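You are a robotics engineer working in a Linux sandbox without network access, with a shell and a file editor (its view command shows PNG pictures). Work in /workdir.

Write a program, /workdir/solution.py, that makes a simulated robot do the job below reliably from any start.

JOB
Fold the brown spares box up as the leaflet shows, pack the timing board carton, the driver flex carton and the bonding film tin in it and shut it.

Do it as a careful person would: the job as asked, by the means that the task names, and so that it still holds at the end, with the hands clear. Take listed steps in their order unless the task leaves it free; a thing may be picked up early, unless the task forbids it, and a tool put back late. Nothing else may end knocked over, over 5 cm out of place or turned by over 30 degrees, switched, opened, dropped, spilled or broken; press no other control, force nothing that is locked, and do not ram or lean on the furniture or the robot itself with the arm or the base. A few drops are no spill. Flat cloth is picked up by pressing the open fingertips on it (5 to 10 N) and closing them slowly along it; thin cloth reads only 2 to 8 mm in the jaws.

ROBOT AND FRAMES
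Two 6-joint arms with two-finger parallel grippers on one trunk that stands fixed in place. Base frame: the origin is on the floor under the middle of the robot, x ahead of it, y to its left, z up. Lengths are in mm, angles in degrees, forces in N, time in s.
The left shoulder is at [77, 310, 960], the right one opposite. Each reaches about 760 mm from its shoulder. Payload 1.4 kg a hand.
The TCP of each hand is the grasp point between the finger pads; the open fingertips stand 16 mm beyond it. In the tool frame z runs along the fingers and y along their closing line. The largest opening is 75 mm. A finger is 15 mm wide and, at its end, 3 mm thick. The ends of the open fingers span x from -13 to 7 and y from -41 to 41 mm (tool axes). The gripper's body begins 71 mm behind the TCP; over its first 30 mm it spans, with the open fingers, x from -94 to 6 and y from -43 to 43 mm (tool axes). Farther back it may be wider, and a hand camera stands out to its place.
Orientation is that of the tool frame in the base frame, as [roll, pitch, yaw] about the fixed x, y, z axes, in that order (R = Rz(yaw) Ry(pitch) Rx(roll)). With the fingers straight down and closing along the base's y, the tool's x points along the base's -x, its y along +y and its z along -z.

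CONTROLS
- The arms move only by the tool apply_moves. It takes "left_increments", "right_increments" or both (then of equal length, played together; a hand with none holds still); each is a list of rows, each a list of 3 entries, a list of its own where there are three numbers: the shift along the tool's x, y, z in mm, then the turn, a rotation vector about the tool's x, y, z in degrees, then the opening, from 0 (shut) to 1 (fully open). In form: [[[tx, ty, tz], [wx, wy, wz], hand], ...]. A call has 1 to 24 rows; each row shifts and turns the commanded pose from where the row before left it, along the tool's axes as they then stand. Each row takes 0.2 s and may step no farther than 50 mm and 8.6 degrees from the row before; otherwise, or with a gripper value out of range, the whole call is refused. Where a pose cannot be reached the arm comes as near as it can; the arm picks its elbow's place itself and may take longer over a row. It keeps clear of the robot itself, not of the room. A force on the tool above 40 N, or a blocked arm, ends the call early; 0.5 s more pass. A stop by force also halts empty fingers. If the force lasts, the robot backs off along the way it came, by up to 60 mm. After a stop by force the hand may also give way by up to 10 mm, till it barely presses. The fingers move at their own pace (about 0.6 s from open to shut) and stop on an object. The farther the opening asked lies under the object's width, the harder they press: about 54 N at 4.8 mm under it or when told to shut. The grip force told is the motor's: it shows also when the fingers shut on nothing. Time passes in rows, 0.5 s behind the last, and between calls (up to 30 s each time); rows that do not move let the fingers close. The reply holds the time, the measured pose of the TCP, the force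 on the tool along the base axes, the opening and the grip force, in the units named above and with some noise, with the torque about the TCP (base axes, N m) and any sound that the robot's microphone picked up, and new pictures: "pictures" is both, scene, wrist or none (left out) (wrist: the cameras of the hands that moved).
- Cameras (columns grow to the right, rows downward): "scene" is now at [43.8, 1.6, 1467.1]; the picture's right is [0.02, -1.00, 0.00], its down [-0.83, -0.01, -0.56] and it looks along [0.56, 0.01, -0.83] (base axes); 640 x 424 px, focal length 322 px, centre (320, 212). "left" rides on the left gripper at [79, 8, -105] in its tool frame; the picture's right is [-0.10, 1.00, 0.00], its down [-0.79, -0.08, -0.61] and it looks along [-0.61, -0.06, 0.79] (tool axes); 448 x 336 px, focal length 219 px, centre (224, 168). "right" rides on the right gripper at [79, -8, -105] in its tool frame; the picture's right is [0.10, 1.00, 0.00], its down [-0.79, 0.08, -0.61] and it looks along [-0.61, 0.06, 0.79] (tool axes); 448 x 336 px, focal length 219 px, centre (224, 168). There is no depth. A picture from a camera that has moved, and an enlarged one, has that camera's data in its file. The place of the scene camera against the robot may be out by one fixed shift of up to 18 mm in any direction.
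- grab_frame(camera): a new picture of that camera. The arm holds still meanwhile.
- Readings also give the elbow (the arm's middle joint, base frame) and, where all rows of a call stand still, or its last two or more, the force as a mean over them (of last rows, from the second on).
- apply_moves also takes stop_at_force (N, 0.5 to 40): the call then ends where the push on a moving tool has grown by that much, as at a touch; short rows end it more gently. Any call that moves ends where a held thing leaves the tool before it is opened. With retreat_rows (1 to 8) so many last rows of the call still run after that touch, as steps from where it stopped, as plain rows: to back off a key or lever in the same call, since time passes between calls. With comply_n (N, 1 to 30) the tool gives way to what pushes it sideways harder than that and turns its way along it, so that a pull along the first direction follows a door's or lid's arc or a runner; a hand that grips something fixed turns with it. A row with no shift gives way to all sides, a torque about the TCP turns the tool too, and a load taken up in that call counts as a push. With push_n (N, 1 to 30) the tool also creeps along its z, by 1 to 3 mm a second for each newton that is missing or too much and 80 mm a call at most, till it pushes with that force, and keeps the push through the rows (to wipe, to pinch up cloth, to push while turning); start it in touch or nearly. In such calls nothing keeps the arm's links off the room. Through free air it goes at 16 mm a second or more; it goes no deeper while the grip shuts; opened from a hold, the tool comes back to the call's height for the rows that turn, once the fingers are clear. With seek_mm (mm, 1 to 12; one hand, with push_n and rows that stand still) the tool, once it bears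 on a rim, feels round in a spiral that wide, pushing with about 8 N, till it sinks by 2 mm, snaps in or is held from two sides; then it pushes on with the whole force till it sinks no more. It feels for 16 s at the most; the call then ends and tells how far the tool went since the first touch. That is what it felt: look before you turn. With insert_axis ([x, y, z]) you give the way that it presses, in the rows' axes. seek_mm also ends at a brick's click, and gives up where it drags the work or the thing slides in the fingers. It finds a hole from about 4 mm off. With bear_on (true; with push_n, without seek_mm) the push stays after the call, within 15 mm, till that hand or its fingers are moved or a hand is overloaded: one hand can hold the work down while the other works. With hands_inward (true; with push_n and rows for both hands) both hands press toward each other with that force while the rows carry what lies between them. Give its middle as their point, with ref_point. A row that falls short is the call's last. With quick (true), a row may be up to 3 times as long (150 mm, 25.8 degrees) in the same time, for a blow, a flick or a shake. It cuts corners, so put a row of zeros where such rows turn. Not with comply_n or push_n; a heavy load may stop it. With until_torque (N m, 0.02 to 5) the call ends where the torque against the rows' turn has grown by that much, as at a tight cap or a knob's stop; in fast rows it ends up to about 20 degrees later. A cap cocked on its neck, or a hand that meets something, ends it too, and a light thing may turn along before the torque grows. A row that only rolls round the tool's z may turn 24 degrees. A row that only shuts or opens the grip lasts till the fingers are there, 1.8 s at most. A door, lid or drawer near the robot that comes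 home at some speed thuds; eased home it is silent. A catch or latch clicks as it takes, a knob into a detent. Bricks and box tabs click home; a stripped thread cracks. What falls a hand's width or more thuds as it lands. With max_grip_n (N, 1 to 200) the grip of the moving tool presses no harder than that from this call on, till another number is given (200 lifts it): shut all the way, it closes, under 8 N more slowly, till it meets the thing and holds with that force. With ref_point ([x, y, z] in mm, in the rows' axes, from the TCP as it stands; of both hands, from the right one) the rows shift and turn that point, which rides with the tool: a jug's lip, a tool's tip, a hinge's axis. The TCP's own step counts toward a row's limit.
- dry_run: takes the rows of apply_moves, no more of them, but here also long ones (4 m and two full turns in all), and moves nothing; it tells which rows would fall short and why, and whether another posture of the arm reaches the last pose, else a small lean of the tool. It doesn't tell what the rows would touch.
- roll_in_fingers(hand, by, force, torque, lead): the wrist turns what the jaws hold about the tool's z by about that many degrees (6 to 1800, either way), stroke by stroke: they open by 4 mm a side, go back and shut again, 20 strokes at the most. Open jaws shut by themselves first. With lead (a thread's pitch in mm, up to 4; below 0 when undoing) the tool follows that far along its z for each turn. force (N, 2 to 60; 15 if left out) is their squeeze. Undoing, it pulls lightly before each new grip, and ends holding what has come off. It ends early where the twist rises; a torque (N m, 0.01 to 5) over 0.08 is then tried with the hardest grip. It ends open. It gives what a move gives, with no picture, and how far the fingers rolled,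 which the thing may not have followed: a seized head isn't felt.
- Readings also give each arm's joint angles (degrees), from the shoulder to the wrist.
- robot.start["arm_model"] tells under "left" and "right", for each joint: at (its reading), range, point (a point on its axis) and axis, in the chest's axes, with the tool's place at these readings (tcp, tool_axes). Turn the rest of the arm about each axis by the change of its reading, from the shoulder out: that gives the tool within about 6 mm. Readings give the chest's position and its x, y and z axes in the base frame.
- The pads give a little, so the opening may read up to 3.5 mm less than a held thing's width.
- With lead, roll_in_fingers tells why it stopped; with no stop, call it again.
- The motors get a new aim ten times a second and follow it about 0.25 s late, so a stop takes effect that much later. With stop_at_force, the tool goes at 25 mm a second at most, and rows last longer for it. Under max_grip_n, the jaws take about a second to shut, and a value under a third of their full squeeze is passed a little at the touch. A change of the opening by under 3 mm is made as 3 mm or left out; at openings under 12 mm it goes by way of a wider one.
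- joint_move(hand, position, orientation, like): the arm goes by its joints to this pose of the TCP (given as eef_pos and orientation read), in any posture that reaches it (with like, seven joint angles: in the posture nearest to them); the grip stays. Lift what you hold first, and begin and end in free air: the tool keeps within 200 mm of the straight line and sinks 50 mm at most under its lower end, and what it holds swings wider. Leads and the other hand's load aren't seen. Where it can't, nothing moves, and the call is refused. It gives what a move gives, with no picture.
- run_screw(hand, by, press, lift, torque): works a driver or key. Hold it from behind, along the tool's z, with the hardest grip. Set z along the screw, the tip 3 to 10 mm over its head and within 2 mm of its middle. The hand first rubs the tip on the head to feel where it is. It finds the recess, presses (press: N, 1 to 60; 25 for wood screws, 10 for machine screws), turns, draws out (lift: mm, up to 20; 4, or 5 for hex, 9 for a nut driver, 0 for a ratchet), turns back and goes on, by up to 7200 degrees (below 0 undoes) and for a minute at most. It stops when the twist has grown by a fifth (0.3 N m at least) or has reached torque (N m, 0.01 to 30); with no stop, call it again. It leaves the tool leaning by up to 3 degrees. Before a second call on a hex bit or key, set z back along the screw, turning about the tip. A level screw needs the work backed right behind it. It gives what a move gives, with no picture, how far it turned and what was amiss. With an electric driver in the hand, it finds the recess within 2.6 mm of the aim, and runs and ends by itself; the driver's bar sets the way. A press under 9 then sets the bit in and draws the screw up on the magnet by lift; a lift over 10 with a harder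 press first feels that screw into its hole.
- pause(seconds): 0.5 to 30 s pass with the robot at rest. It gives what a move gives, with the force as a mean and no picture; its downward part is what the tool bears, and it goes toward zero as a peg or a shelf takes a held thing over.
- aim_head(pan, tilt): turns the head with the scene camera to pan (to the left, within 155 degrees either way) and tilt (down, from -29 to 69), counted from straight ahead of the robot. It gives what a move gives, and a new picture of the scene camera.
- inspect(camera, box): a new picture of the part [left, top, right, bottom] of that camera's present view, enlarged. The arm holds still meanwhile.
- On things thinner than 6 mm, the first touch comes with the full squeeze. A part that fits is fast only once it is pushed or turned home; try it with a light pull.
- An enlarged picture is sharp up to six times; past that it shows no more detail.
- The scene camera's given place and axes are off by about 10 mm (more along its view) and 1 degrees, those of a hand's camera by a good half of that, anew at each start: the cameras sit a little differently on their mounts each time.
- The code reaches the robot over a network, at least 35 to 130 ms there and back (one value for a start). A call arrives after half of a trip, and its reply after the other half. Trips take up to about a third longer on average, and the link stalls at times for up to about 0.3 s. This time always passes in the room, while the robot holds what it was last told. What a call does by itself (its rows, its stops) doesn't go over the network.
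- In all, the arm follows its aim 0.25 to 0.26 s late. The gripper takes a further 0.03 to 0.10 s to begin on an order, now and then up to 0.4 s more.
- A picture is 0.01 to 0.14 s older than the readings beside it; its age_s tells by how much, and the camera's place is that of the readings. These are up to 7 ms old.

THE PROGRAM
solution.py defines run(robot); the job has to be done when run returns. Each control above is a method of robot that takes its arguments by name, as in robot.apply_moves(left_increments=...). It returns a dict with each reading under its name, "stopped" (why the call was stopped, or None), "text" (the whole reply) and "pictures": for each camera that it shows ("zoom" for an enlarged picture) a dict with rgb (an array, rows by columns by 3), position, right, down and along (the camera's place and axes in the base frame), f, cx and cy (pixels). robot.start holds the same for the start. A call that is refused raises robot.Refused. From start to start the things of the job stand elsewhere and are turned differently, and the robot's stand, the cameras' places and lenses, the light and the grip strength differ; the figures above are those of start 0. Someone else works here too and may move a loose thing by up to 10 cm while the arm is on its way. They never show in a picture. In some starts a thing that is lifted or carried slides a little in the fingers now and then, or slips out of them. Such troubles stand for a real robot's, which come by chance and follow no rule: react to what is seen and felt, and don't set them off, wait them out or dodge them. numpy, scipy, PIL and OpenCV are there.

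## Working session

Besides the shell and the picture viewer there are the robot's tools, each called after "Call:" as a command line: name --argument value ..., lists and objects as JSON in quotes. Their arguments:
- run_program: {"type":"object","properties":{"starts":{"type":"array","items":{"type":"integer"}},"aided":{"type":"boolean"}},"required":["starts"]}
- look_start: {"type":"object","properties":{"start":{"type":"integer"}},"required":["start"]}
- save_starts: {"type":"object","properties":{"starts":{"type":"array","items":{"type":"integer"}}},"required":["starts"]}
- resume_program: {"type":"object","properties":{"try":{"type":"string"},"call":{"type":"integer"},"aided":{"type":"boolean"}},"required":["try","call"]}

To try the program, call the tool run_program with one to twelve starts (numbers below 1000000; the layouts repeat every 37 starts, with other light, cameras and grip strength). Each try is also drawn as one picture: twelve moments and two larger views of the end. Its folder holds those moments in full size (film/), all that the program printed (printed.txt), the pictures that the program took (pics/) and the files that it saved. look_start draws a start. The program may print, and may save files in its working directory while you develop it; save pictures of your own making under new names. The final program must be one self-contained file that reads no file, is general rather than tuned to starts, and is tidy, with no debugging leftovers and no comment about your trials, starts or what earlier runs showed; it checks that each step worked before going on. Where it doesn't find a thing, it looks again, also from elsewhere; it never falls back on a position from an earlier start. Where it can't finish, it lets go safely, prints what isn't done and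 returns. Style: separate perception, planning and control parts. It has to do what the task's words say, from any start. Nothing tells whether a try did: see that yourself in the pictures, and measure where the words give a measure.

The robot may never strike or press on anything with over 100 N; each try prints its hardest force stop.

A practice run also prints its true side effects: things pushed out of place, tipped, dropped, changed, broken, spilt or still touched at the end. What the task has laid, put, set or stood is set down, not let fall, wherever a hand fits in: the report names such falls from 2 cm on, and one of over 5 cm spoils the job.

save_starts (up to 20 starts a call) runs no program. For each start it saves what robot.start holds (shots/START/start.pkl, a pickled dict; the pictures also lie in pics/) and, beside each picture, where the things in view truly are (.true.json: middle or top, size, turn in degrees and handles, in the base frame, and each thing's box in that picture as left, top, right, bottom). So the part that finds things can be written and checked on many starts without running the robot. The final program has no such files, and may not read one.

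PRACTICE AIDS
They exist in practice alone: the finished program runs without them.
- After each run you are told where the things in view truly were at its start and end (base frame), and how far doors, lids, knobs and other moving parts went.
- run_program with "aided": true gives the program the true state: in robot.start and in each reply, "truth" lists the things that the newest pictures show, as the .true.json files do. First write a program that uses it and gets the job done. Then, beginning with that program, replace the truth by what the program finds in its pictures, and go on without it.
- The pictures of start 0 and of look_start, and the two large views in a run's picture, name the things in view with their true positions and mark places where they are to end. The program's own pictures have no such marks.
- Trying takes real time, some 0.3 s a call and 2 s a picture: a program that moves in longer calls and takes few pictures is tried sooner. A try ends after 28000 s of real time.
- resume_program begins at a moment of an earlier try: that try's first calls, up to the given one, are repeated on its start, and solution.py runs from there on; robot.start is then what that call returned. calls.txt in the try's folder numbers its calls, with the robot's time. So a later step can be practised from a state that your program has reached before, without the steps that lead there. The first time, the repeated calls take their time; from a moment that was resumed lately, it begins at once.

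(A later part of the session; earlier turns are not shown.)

```bash
cd /workdir; cat src2/ctl.py src2/plan.py src2/job.py
```

```text
from see import *

# =============================================================================
# Control
# =============================================================================

HANDS = {LEFT: 'left', RIGHT: 'right'}
JOINTS = [0, 1, 3, 4, 5, 6]                                 # the readings that belong to driven joints
LAG = np.array([0.22, 0.95, 0.45, 0.5, 0.57, 0.42])          # how far friction holds each joint back
STIFFNESS = np.radians([80, 80, 80, 10, 10, 10]) * 1000     # of the motors, N mm per degree
FLEX = np.array([0.06, 0.05, 0.1, 0.4, 0.4, 0.4]) / 1000    # beyond the motors, degrees per N mm
PLAY = np.array([0.15, 0.0, 0.0, 0.05, 0.05, 0.05])         # of the gears, to either side
TIP = np.array([0.5, 0.0, 16.0])                            # between the ends of the fingers, in the tool frame
FULL_OPENING = 75.0
TRUNK_CORNER = np.array([159.0, 859.0])                     # x and z of the upper front edge of the robot's stand
# The balls that the robot keeps off its stand: their centres in the tool frame, their radii, and which finger they ride on.
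BALL_CENTRES = np.array([[81, 0, -127]] + 2 * [[-71, 0, -80], [-19, 0, -45], [-2, 0, 0]], float)
BALL_RADII = np.array([30] + 2 * [48, 40, 24])
BALL_FINGERS = np.array([0, 1, 1, 1, -1, -1, -1])


def joint_angles(reply, hand):
    return np.array(reply[hand + '_joint angles'])[JOINTS]


def told_pose(reply, hand):
    rotation = Rotation.from_euler('xyz', reply[hand + '_orientation'], degrees=True).as_matrix()
    return frame(rotation, reply[hand + '_eef_pos'])


class Chain:
    """The kinematics of an arm as its controller has them."""

    def __init__(self, start, hand):
        model = start['arm_model'][hand]
        chest = Z * round(start['chest position'][2])
        self.zero = np.array(model['at'])[JOINTS]
        self.low, self.high = np.array(model['range'])[JOINTS].T
        self.points = np.array(model['point'])[JOINTS] + chest
        self.axes = np.array(model['axis'])[JOINTS]
        self.tool = frame(orthonormal(*model['tool_axes']), model['tcp'] + chest)

    def links(self, angles):
        """The tool's pose, and a point and the axis of each joint."""
        pose, points, axes = np.eye(4), [], []
        for point, axis, angle in zip(self.points, self.axes, angles - self.zero):
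            points.append(apply(pose, point))
            axes.append(pose[:3, :3] @ axis)
            pose = pose @ turn_about(point, axis, angle)
        return pose @ self.tool, np.array(points), np.array(axes)

    def pose(self, angles):
        return self.links(angles)[0]

    def solve(self, target, angles):
        """The joint angles near the given ones that reach the target, or None."""
        scale = np.array([1, 1, 1, 3, 3, 3.0])
        for _ in range(60):
            pose, points, axes = self.links(angles)
            error = np.r_[target[:3, 3] - pose[:3, 3], rotvec(target[:3, :3] @ pose[:3, :3].T)] * scale
            if np.abs(error).max() < 0.02:
                return angles
            slopes = np.vstack([np.radians(np.cross(axes, pose[:3, 3] - points).T), axes.T]) * scale[:, None]
            change = np.linalg.solve(slopes.T @ slopes + 0.01 * np.eye(6), slopes.T @ error)
            angles = np.clip(angles + change * min(1, 20 / np.abs(change).max()), self.low, self.high)
        return None

    def trunk_margin(self, angles, opening):
        centres = apply(self.pose(angles), BALL_CENTRES + np.outer(BALL_FINGERS, Y * opening / 2))
        return (np.linalg.norm(np.maximum(centres[:, ::2] - TRUNK_CORNER, 0), axis=1) - BALL_RADII).min()

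    def torques(self, angles, point, force):
        """The joint torques with which this point of the tool pushes with this force."""
        pose, points, axes = self.links(angles)
        return np.cross(axes, apply(pose, point) - points) @ force

    def weight_torques(self, angles):
        """The joint torques that carry the arm's own weight."""
        pose, points, axes = self.links(angles)
        middles = (points[1:4] + points[2:5]) / 2
        centres = [*middles, apply(pose, [-44, 0, -150]), apply(pose, [-35, 0, -90])]
        torques = np.zeros(6)
        for link, (centre, weight) in enumerate(zip(centres, (13.7, 9.8, 4.4, 3.9, 6.9)), 2):
            torques[:link] += weight * np.cross(axes[:link], centre - points[:link])[:, 2]
        return torques


class Step:
    """What an arm is to do at one moment. What is left out stays as it was."""

    def __init__(self, pose=None, opening=None, push=None, point=None, angles=None):
        self.pose = pose            # of the tool
        self.opening = opening      # of the fingers
        self.push = push            # the force with which the tool is to push
        self.point = point          # the point of the tool that pushes
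        self.angles = angles        # of the joints, worked out from the pose

    def towards(self, other, part, angles):
        """The step that lies this part of the way to another one."""
        def blend(mine, its):
            return mine if its is None else mine + (np.asarray(its, float) - mine) * part
        return Step(None, blend(self.opening, other.opening), blend(self.push, other.push),
                    blend(self.point, other.point), angles)


class Arm:
    """One soft arm: where it truly is, and the command that brings it to a pose with a push."""

    def __init__(self, start, hand):
        self.hand = hand
        self.chain = Chain(start, hand)
        self.camera = inverse(told_pose(start, hand)) @ View(start['pictures'][hand]).pose
        self.offsets = np.zeros(6)          # true joint angles less their readings
        self.mount = np.eye(4)              # true place of the arm's foot against its told one
        self.lens = np.eye(4)               # true place of the hand camera against its told one
        self.read(start)
        self.goal = Step(opening=start[hand + '_grip_width'], point=TIP)
        self.forget_command()

    def read(self, reply):
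        """Takes the joint angles from the told pose, which is given more finely than they are."""
        coarse = joint_angles(reply, self.hand)
        fine = self.chain.solve(told_pose(reply, self.hand), coarse)
        self.reading = coarse if fine is None or np.abs(fine - coarse).max() > 0.3 else fine

    def forget_command(self):
        """Takes the present readings as the command, as the robot does after a stop."""
        self.command = self.reading.copy()
        self.lead = np.zeros(6)             # against the friction
        self.trim = np.zeros(6)             # against the error that was left
        self.goal.push = np.zeros(3)
        self.goal.angles = self.angles

    def slack(self, angles, strain):
        """How far the links lie beyond the readings when the command leads these by the strain."""
        friction = np.clip(strain, -LAG, LAG)
        torques = self.chain.weight_torques(angles) + STIFFNESS * (strain - friction)
        return self.offsets - FLEX * torques - PLAY * friction / LAG

    @property
    def angles(self):
        return self.reading + self.slack(self.reading, self.command - self.reading)

    @property
    def pose(self):
        return self.pose_at(self.angles)

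    @property
    def aim(self):
        return self.pose_at(self.goal.angles)

    @property
    def miss(self):
        """How far the pushing point is from its goal."""
        return apply(self.pose, self.goal.point) - apply(self.aim, self.goal.point)

    def pose_at(self, angles):
        return self.mount @ self.chain.pose(angles)

    def solve(self, pose, near=None, opening=0.0):
        angles = self.chain.solve(inverse(self.mount) @ pose, self.goal.angles if near is None else near)
        return angles if angles is not None and self.chain.trunk_margin(angles, opening) > 0 else None

    def line(self, steps, stride=20.0, turn=5.0, rise=4.0, last=None, least=1):
        """A path along straight lines through the steps, by at most this stride, turn and rise of force a row."""
        path = [last or self.goal]
        for step in steps:
            first = path[-1]
            start = self.pose_at(first.angles)
            end = start if step.pose is None else step.pose
            count = max(least, steps_between(start, end, stride, turn))
            if step.push is not None:
                count = max(count, int(np.ceil(length(step.push - first.push) / rise)))
            for k in range(1, count + 1):
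                row = first.towards(step, k / count, None)
                row.angles = self.solve(between(start, end, k / count), path[-1].angles, row.opening)
                if row.angles is None:
                    raise Trouble(f'the {self.hand} hand cannot reach {end[:3, 3].round()}')
                path.append(row)
        return path[1:]

    def command_for(self, step):
        """The command for the next step: it leads by the friction and by the push."""
        change = step.angles - self.goal.angles
        self.lead = np.clip(self.lead + 6 * change, -LAG, LAG)
        self.trim *= 0.97 ** np.abs(change).max()
        self.goal = step
        strain = self.lead + self.trim + self.chain.torques(step.angles, step.point, step.push) / STIFFNESS
        command = step.angles - self.slack(step.angles, strain) + strain
        return np.clip(command, self.chain.low + 0.1, self.chain.high - 0.1)

    def correct(self):
        """Changes lead and trim so that the joints make up what they still lack."""
        lack = self.goal.angles - self.angles
        pose, points, axes = self.chain.links(self.angles)
        levers = np.linalg.norm(np.cross(axes, apply(pose, self.goal.point) - points), axis=1)
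        lacking = np.abs(np.radians(lack)) * levers > 0.5
        sliding = np.sign(lack) * self.lead > 0.5 * LAG
        self.trim += np.where(lacking & sliding, 0.8 * lack, 0)
        self.trim[lacking & ~sliding] = 0
        self.lead = np.where(lacking & ~sliding, np.sign(lack) * LAG * 0.7, self.lead)

    def rows_needed(self, command):
        return steps_between(self.chain.pose(self.command), self.chain.pose(command), 44, 7.6)

    def rows(self, command, count):
        """That many rows of apply_moves, which lead to the command."""
        poses = [self.chain.pose(self.command + (command - self.command) * k / count) for k in range(count + 1)]
        self.command = command
        twists = [twist_of(inverse(first) @ last) for first, last in zip(poses, poses[1:])]
        opening = float(np.clip(self.goal.opening / FULL_OPENING, 0, 1))
        return [[twist[:3].tolist(), twist[3:].tolist(), opening] for twist in twists]

    def calibrate(self, sightings):
        """Fits the arm's errors to sightings (reading, command, true pose of the camera, its covariance)."""
        spread = np.r_[[3.0] * 6, 6, 6, 6, 0.7, 0.7, 0.7, 15, 15, 15, 1, 1, 2]
        self.offsets = np.zeros(6)
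        angles = [reading + self.slack(reading, command - reading) for reading, command, *_ in sightings]
        noise = np.diag([0.3, 0.3, 0.3, 0.1, 0.1, 0.1]) ** 2
        whiteners = [np.linalg.inv(np.linalg.cholesky(covariance + noise)) for *_, covariance in sightings]

        def mount(errors):
            return shift(self.chain.points[0]) @ nudge(errors[12:]) @ shift(-self.chain.points[0])

        def misses(errors):
            foot, lens = mount(errors), self.camera @ nudge(errors[6:12])
            twists = [whitener @ twist_of(inverse(seen) @ foot @ self.chain.pose(q + errors[:6]) @ lens)
                      for q, whitener, (_, _, seen, _) in zip(angles, whiteners, sightings)]
            return np.r_[np.ravel(twists), errors / spread]

        errors = least_squares(misses, np.zeros(18), x_scale=spread, max_nfev=6).x
        fit = least_squares(misses, errors, x_scale=spread, loss='soft_l1', f_scale=2, max_nfev=10)
        self.offsets, self.lens, self.mount = fit.x[:6], nudge(fit.x[6:12]), mount(fit.x)
        self.goal.angles = self.angles
        return float(np.median(np.abs(fit.fun[:-18])))


class Rig:
    """Both arms and the cameras."""

    def __init__(self, robot):
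        self.robot = robot
        self.reply = robot.start
        self.arms = {side: Arm(robot.start, hand) for side, hand in HANDS.items()}
        self.head = None                    # the latest wide view of the scene camera
        self.head_error = np.eye(4)         # true pose of that camera against its told one

    def note(self, reply):
        self.reply = reply
        for arm in self.arms.values():
            arm.read(reply)
        return reply

    def synchronise(self, side):
        """Makes the robot's command and the one kept here the same, by a move to a stated pose."""
        arm = self.arms[side]
        pose = arm.chain.pose(arm.command)
        orientation = Rotation.from_matrix(pose[:3, :3]).as_euler('xyz', degrees=True)
        self.note(self.robot.joint_move(hand=arm.hand, position=pose[:3, 3].tolist(), orientation=orientation.tolist(),
                                        like=np.insert(arm.command, 2, 0).tolist()))

    def play(self, paths, **options):
        """Runs the arms together along their paths, given by side."""
        rows = {self.arms[side]: [] for side in paths}
        for k in range(max(map(len, paths.values()))):
            commands = {arm: arm.command_for(path[min(k, len(path) - 1)]) for arm, path in zip(rows, paths.values())}
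            count = max(arm.rows_needed(command) for arm, command in commands.items())
            for arm, command in commands.items():
                rows[arm] += arm.rows(command, count)
        for first in range(0, max(map(len, rows.values())), 24):
            increments = {arm.hand + '_increments': each[first:first + 24] for arm, each in rows.items()}
            reply = self.note(self.robot.apply_moves(**increments, **options))
            if reply['stopped'] or 'out of reach' in reply['text']:
                for side in paths:
                    self.arms[side].forget_command()
                    if not reply['stopped']:
                        self.synchronise(side)
                raise Trouble('a move was stopped: ' + (reply['stopped'] or 'out of reach'))

    def move(self, side, *steps, stride=20.0, turn=5.0, **options):
        self.play({side: self.arms[side].line(steps, stride, turn)}, **options)

    def move_both(self, steps, stride=20.0, turn=5.0):
        """Moves the hands through their steps, given by side, so that they reach each step together."""
        paths = {side: [] for side in steps}
        for together in zip(*steps.values()):
            legs = [self.arms[side].line([step], stride, turn, last=(paths[side] or [None])[-1])
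                    for side, step in zip(steps, together)]
            count = max(map(len, legs))
            for side, step in zip(steps, together):
                paths[side] += self.arms[side].line([step], last=(paths[side] or [None])[-1], least=count)
        self.play(paths)

    def settle(self, *sides, within=1.2):
        """Corrects the commands till the hands, in free air, are at their goals."""
        for _ in range(4):
            astray = [side for side in sides if length(self.arms[side].miss) > within]
            if not astray:
                return
            for side in astray:
                self.arms[side].correct()
            self.play({side: [self.arms[side].goal] for side in astray})

    def width(self, side):
        return self.reply[HANDS[side] + '_grip_width']

    def force(self, side):
        return np.array(self.reply[HANDS[side] + '_contact_force'])

    def picture(self, camera):
        return View(self.robot.grab_frame(camera=camera)['pictures'][camera])

    def hand_view(self, side):
        """A picture of this hand's camera, with the camera's true pose."""
        arm = self.arms[side]
        view = self.picture(arm.hand)
        view.pose = arm.pose @ arm.camera @ arm.lens
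        return view

    def scene_view(self):
        self.head = self.picture('scene')
        self.head.pose = self.head_error @ self.head.pose
        return self.head

    def close_view(self, points):
        """An enlarged picture of the scene camera that shows these points."""
        pixels = self.head.project(points)
        size = np.array(self.head.rgb.shape[1::-1], float)
        middle = (pixels.min(0) + pixels.max(0)) / 2
        half = size / 2 * min(1.0, (np.ptp(pixels, axis=0) / size).max() * 1.15)
        middle = np.clip(middle, half, size - half)
        box = [int(round(edge)) for edge in (*(middle - half), *(middle + half))]
        view = View(self.robot.inspect(camera='scene', box=box)['pictures']['zoom'])
        view.pose = self.head.pose
        return view
from ctl import *

# =============================================================================
# Planning
# =============================================================================

HAND_CORNERS = np.array([[x, y, z] for x, z, half in ((6, 16, 41), (-94, -71, 43), (92, -105, 21))
                         for y in (-half, half)])
DRAG_SPOTS = [(68, -149), (110, -98), (110, 92), (105, 168), (105, 208), (54, 264)]    # near corners of panels


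def upright(heading):
    """The tool pointing straight down, with its x axis (the camera's side) along this level heading."""
    return np.column_stack([heading, np.cross(-Z, heading), -Z])


def tool_at(rotation, place, point=TIP):
    """The pose of the tool that is turned so and has this point of it at this place."""
    return frame(rotation, place - rotation @ point)


def parking_pose(side, table):
    return frame(upright(-X), [260, -side * 440, table + 220])


def survey_poses(arm, side, box, count=12):
    """Varied postures from which the hand's camera sees the flat blank, ordered so that the ways are short."""
    chance = np.random.default_rng(0)
    table = box[2, 3]
    farthest = apply(box, BLANK_RIM.points)[:, 0].max() - 60
    postures = []
    for _ in range(600):
        rotation = (rot(Z, side * chance.uniform(-60, 100)) @ rot(X, chance.uniform(-35, 35))
                    @ rot(Y, chance.uniform(-25, 30)) @ upright(-X))
        spot = apply(box, [chance.uniform(-70, 70), chance.uniform(-80, 60), 0])
        eye = spot - rotation @ [-0.4, 0, 0.92] * chance.uniform(180, 250)
        pose = tool_at(rotation, eye, arm.camera[:3, 3])
        corners = apply(pose, HAND_CORNERS)
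        if corners[:, 2].min() < table + 75 or corners[:, 0].max() > farthest or corners[:, 0].min() < 190:
            continue
        angles = arm.solve(pose)
        if angles is not None and np.minimum(angles - arm.chain.low, arm.chain.high - angles).min() > 6:
            postures.append(angles)
        if len(postures) == 5 * count:
            break
    postures = np.array(postures)
    scaled = postures / postures.std(0)
    chosen = [0]
    while len(chosen) < count:
        chosen.append(np.linalg.norm(scaled[:, None] - scaled[chosen], axis=2).min(1).argmax())
    ordered = [arm.goal.angles]
    while chosen:
        nearest = min(chosen, key=lambda k: np.abs(postures[k] - ordered[-1]).max())
        chosen.remove(nearest)
        ordered.append(postures[nearest])
    return [arm.pose_at(angles) for angles in ordered[1:]]


def clear_of(pose, floor):
    """The pose, raised if need be till all of the hand is above the floor."""
    return shift(Z * max(0.0, floor - apply(pose, HAND_CORNERS)[:, 2].min())) @ pose


def transit(arm, pose, floor, opening=None, near=None):
    """A path that rises above the floor, swings over to above the pose and comes straight down to it."""
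    path = arm.line([Step(clear_of(arm.aim, floor), push=np.zeros(3))], stride=25)
    above = arm.solve(clear_of(pose, floor), near)
    if above is None:
        raise Trouble(f'the {arm.hand} hand cannot reach {pose[:3, 3].round()}')
    first = path[-1]
    count = int(np.abs(above - first.angles).max() / 6) + 1
    for k in range(1, count + 1):
        angles = first.angles + (above - first.angles) * k / count
        raised = arm.solve(clear_of(arm.pose_at(angles), floor), angles)
        path.append(first.towards(Step(opening=opening), 1, angles if raised is None else raised))
    return path + arm.line([Step(pose)], stride=25, last=path[-1])


def ease(arm, poses, near=None):
    """How far the joints stay from their limits and the arm from being stretched along these poses; and the first posture."""
    margin, first = np.inf, None
    for pose in poses:
        near = arm.solve(pose, near)
        if near is None:
            return -np.inf, None
        first = near if first is None else first
        margin = min(margin, (near - arm.chain.low).min(), (arm.chain.high - near).min(), near[2] - 30)
    return margin, first


def pressing(heading, lean):
    """The tool with its camera towards this heading and its top leaning that way too."""
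    return rot(np.cross(Z, heading), lean) @ upright(heading)


def slid(box, target, part):
    """The blank's pose this part of the way to the target, turning about its middle."""
    rotation = rot(Z, yaw_of(box) + wrap(yaw_of(target) - yaw_of(box)) * part)
    middle = apply(box, BLANK_MIDDLE) * (1 - part) + apply(target, BLANK_MIDDLE) * part
    return frame(rotation, middle - rotation @ BLANK_MIDDLE)


def drag_stroke(arms, boxes, table_edge):
    """For each hand, the fingertip's poses that slide the blank through the box poses; None if there are none."""
    spots = [[side * x, y, CARD] for x, y in DRAG_SPOTS for side in (LEFT, RIGHT)]
    tracks = [np.array([apply(box, spot) for box in boxes]) for spot in spots]
    choices = {}
    for side, arm in arms.items():
        choices[side] = []
        for track in tracks:
            towards_foot = (arm.chain.points[0] - track.mean(0)) * [1, 1, 0]
            rotation = pressing(towards_foot / length(towards_foot), 20)
            poses = [tool_at(rotation, place) for place in track]
            if track[:, 0].min() > max(table_edge + 20, 260) and (side * track[:, 1]).max() < 40:
                margin = ease(arm, poses)[0]
                if margin > 3:
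                    choices[side].append((min(margin, 15), track, poses))
    best, stroke = 0, None
    for left_margin, left_track, left_poses in choices[LEFT]:
        for right_margin, right_track, right_poses in choices[RIGHT]:
            gap = (left_track - right_track)[:, 1].min()
            score = min(gap, 220) + 3 * min(left_margin, right_margin)
            if gap > 140 and score > best:
                best, stroke = score, {LEFT: left_poses, RIGHT: right_poses}
    return stroke


def crease_frame(name, along):
    """A frame on the table under this place of a panel's crease: x towards the panel's free edge, z up."""
    panel = PANELS[name]
    outward = np.cross(Z, panel.axis)
    return frame(np.column_stack([outward, -panel.axis, Z]), panel.crease * [1, 1, 0] + along * np.abs(panel.axis))


def fingertip(crease, facing, x, z, lean, push=(0, 0)):
    """The shut fingers at a place in a crease's frame, their top leaning towards its x, pushing along its x and z."""
    rotation = rot(Y, lean) @ upright(facing * Y)
    return Step(crease @ tool_at(rotation, np.array([x, 0, z])), 0, crease[:3, :3] @ [push[0], 0, push[1]], TIP)


def straddle(crease, facing, lean, inset, tilt, width, lift=0.0, push=0.0, opening=None):
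    """The jaws across a crease, the inner fingertip inset on the card, their top tilted inward."""
    point = TIP - facing * Y * (width / 2 + 1.5) + X * 6 * np.sign(lean)
    rotation = rot(Y, -tilt) @ pressing(facing * Y, lean)
    return Step(crease @ tool_at(rotation, np.array([-inset, 0, CARD + lift]), point),
                width if opening is None else opening, -Z * push, point)


def clasp(crease, facing, lean, angle, radius, opening=0.0, push=0.0, offset=(0, 0)):
    """The jaws on both faces of a panel that stands at this angle, their tips this far from its crease."""
    place = np.array([radius * cos(angle) + offset[0], 0, CARD / 2 + radius * sin(angle) + offset[1]])
    return Step(crease @ tool_at(rot(Y, 90 - angle) @ pressing(facing * Y, lean), place), opening, -Z * push, TIP)


OUTER, INNER = 1, -1


class Jaws:
    """Steps for jaws that close across a crease. Places and pushes are given along the crease frame's x and z."""

    def __init__(self, crease, facing, lean):
        self.crease, self.facing, self.lean = crease, facing, lean

    def fingertip(self, finger, width):
        return TIP + finger * self.facing * Y * width / 2 + X * 6 * np.sign(self.lean)

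    def step(self, finger, x, z, tilt, width, push=(0, 0), opening=None):
        """This finger's tip at a place, with the top of the tool tilted inward."""
        point = self.fingertip(finger, width)
        rotation = rot(Y, -tilt) @ pressing(self.facing * Y, self.lean)
        return Step(self.crease @ tool_at(rotation, np.array([x, 0, z]), point), width if opening is None else opening,
                    self.crease[:3, :3] @ [push[0], 0, push[1]], point)

    def place(self, pose, finger, width):
        """Where this finger's tip is when the tool has this pose."""
        return apply(inverse(self.crease) @ pose, self.fingertip(finger, width))[::2]
from plan import *

# =============================================================================
# The job
# =============================================================================

BENCH_HEIGHT = 740.0    # a first guess; the blank's size in the pictures corrects it


def levelled(pose):
    return frame(rot(Z, yaw_of(pose)), pose[:3, 3])


class Job:
    def __init__(self, robot):
        self.rig = Rig(robot)
        self.arms = self.rig.arms
        self.table = BENCH_HEIGHT
        self.box = None
        self.table_edge = 250.0
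        self.sightings = {LEFT: [], RIGHT: []}

    def go(self, poses, opening=None, height=90):
        """Takes hands through free air, at this height over the table or more, to their poses, given by side."""
        self.rig.play({side: transit(self.arms[side], pose, self.table + height, opening)
                       for side, pose in poses.items()})

    def park(self, *sides, height=90):
        self.go({side: parking_pose(side, self.table) for side in sides}, height=height)

    def find_blank(self):
        view = self.rig.scene_view()
        rough, share = search_blank(view, self.table)
        camera, _, fitting = locate_camera(view, rough, (8, 5, 3, 2, 2))
        seen = view.pose @ inverse(camera) @ rough
        close = self.rig.close_view(apply(seen, BLANK_RIM.points))
        camera, _, fitting = locate_camera(close, seen, (8, 5, 3, 2, 2))
        seen = view.pose @ inverse(camera) @ seen
        self.box = levelled(seen)
        self.table = self.box[2, 3]
        self.rig.head_error = self.box @ inverse(seen)
        view.pose = self.rig.head_error @ view.pose

    def find_again(self, rim):
        view = self.rig.close_view(apply(self.box, np.vstack([rim.points + 15 * rim.normals])))
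        self.box, share = locate_box(view, self.box, rim)
        return share

    def find_blank_again(self):
        self.box, _ = search_blank(self.rig.scene_view(), self.table)
        return self.find_again(BLANK_RIM)

    def calibrate(self, side):
        arm = self.arms[side]
        for k, pose in enumerate(survey_poses(arm, side, self.box)):
            self.go({side: pose}, height=70)
            camera, covariance, fitting = locate_camera(self.rig.hand_view(side), self.box)
            if fitting > 90:
                self.sightings[side].append((arm.reading, arm.command, camera, covariance))
                if k in (0, 2):
                    arm.calibrate(self.sightings[side])
        print(arm.calibrate(self.sightings[side]))

    def drag(self, target):
        """Slides the blank to the target under a fingertip of each hand."""
        boxes = [slid(self.box, target, part) for part in np.linspace(0, 1, 7)]
        stroke = drag_stroke(self.arms, boxes, self.table_edge)
        self.go({side: shift(Z * 25) @ poses[0] for side, poses in stroke.items()}, 0)
        steps = {}
        for side, poses in stroke.items():
            steps[side] = [Step(shift(Z * 5) @ poses[0], point=TIP), Step(poses[0], push=-Z * 7)]
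            for first, last in zip(poses, poses[1:]):
                way = last[:3, 3] - first[:3, 3]
                steps[side].append(Step(last, push=7 * (0.45 * way / max(length(way), 1.0) - Z)))
            steps[side] += [Step(push=-Z * 2), Step(shift(Z * 20) @ poses[-1], push=np.zeros(3))]
        self.rig.move_both(steps, stride=12)
        self.box = target
```

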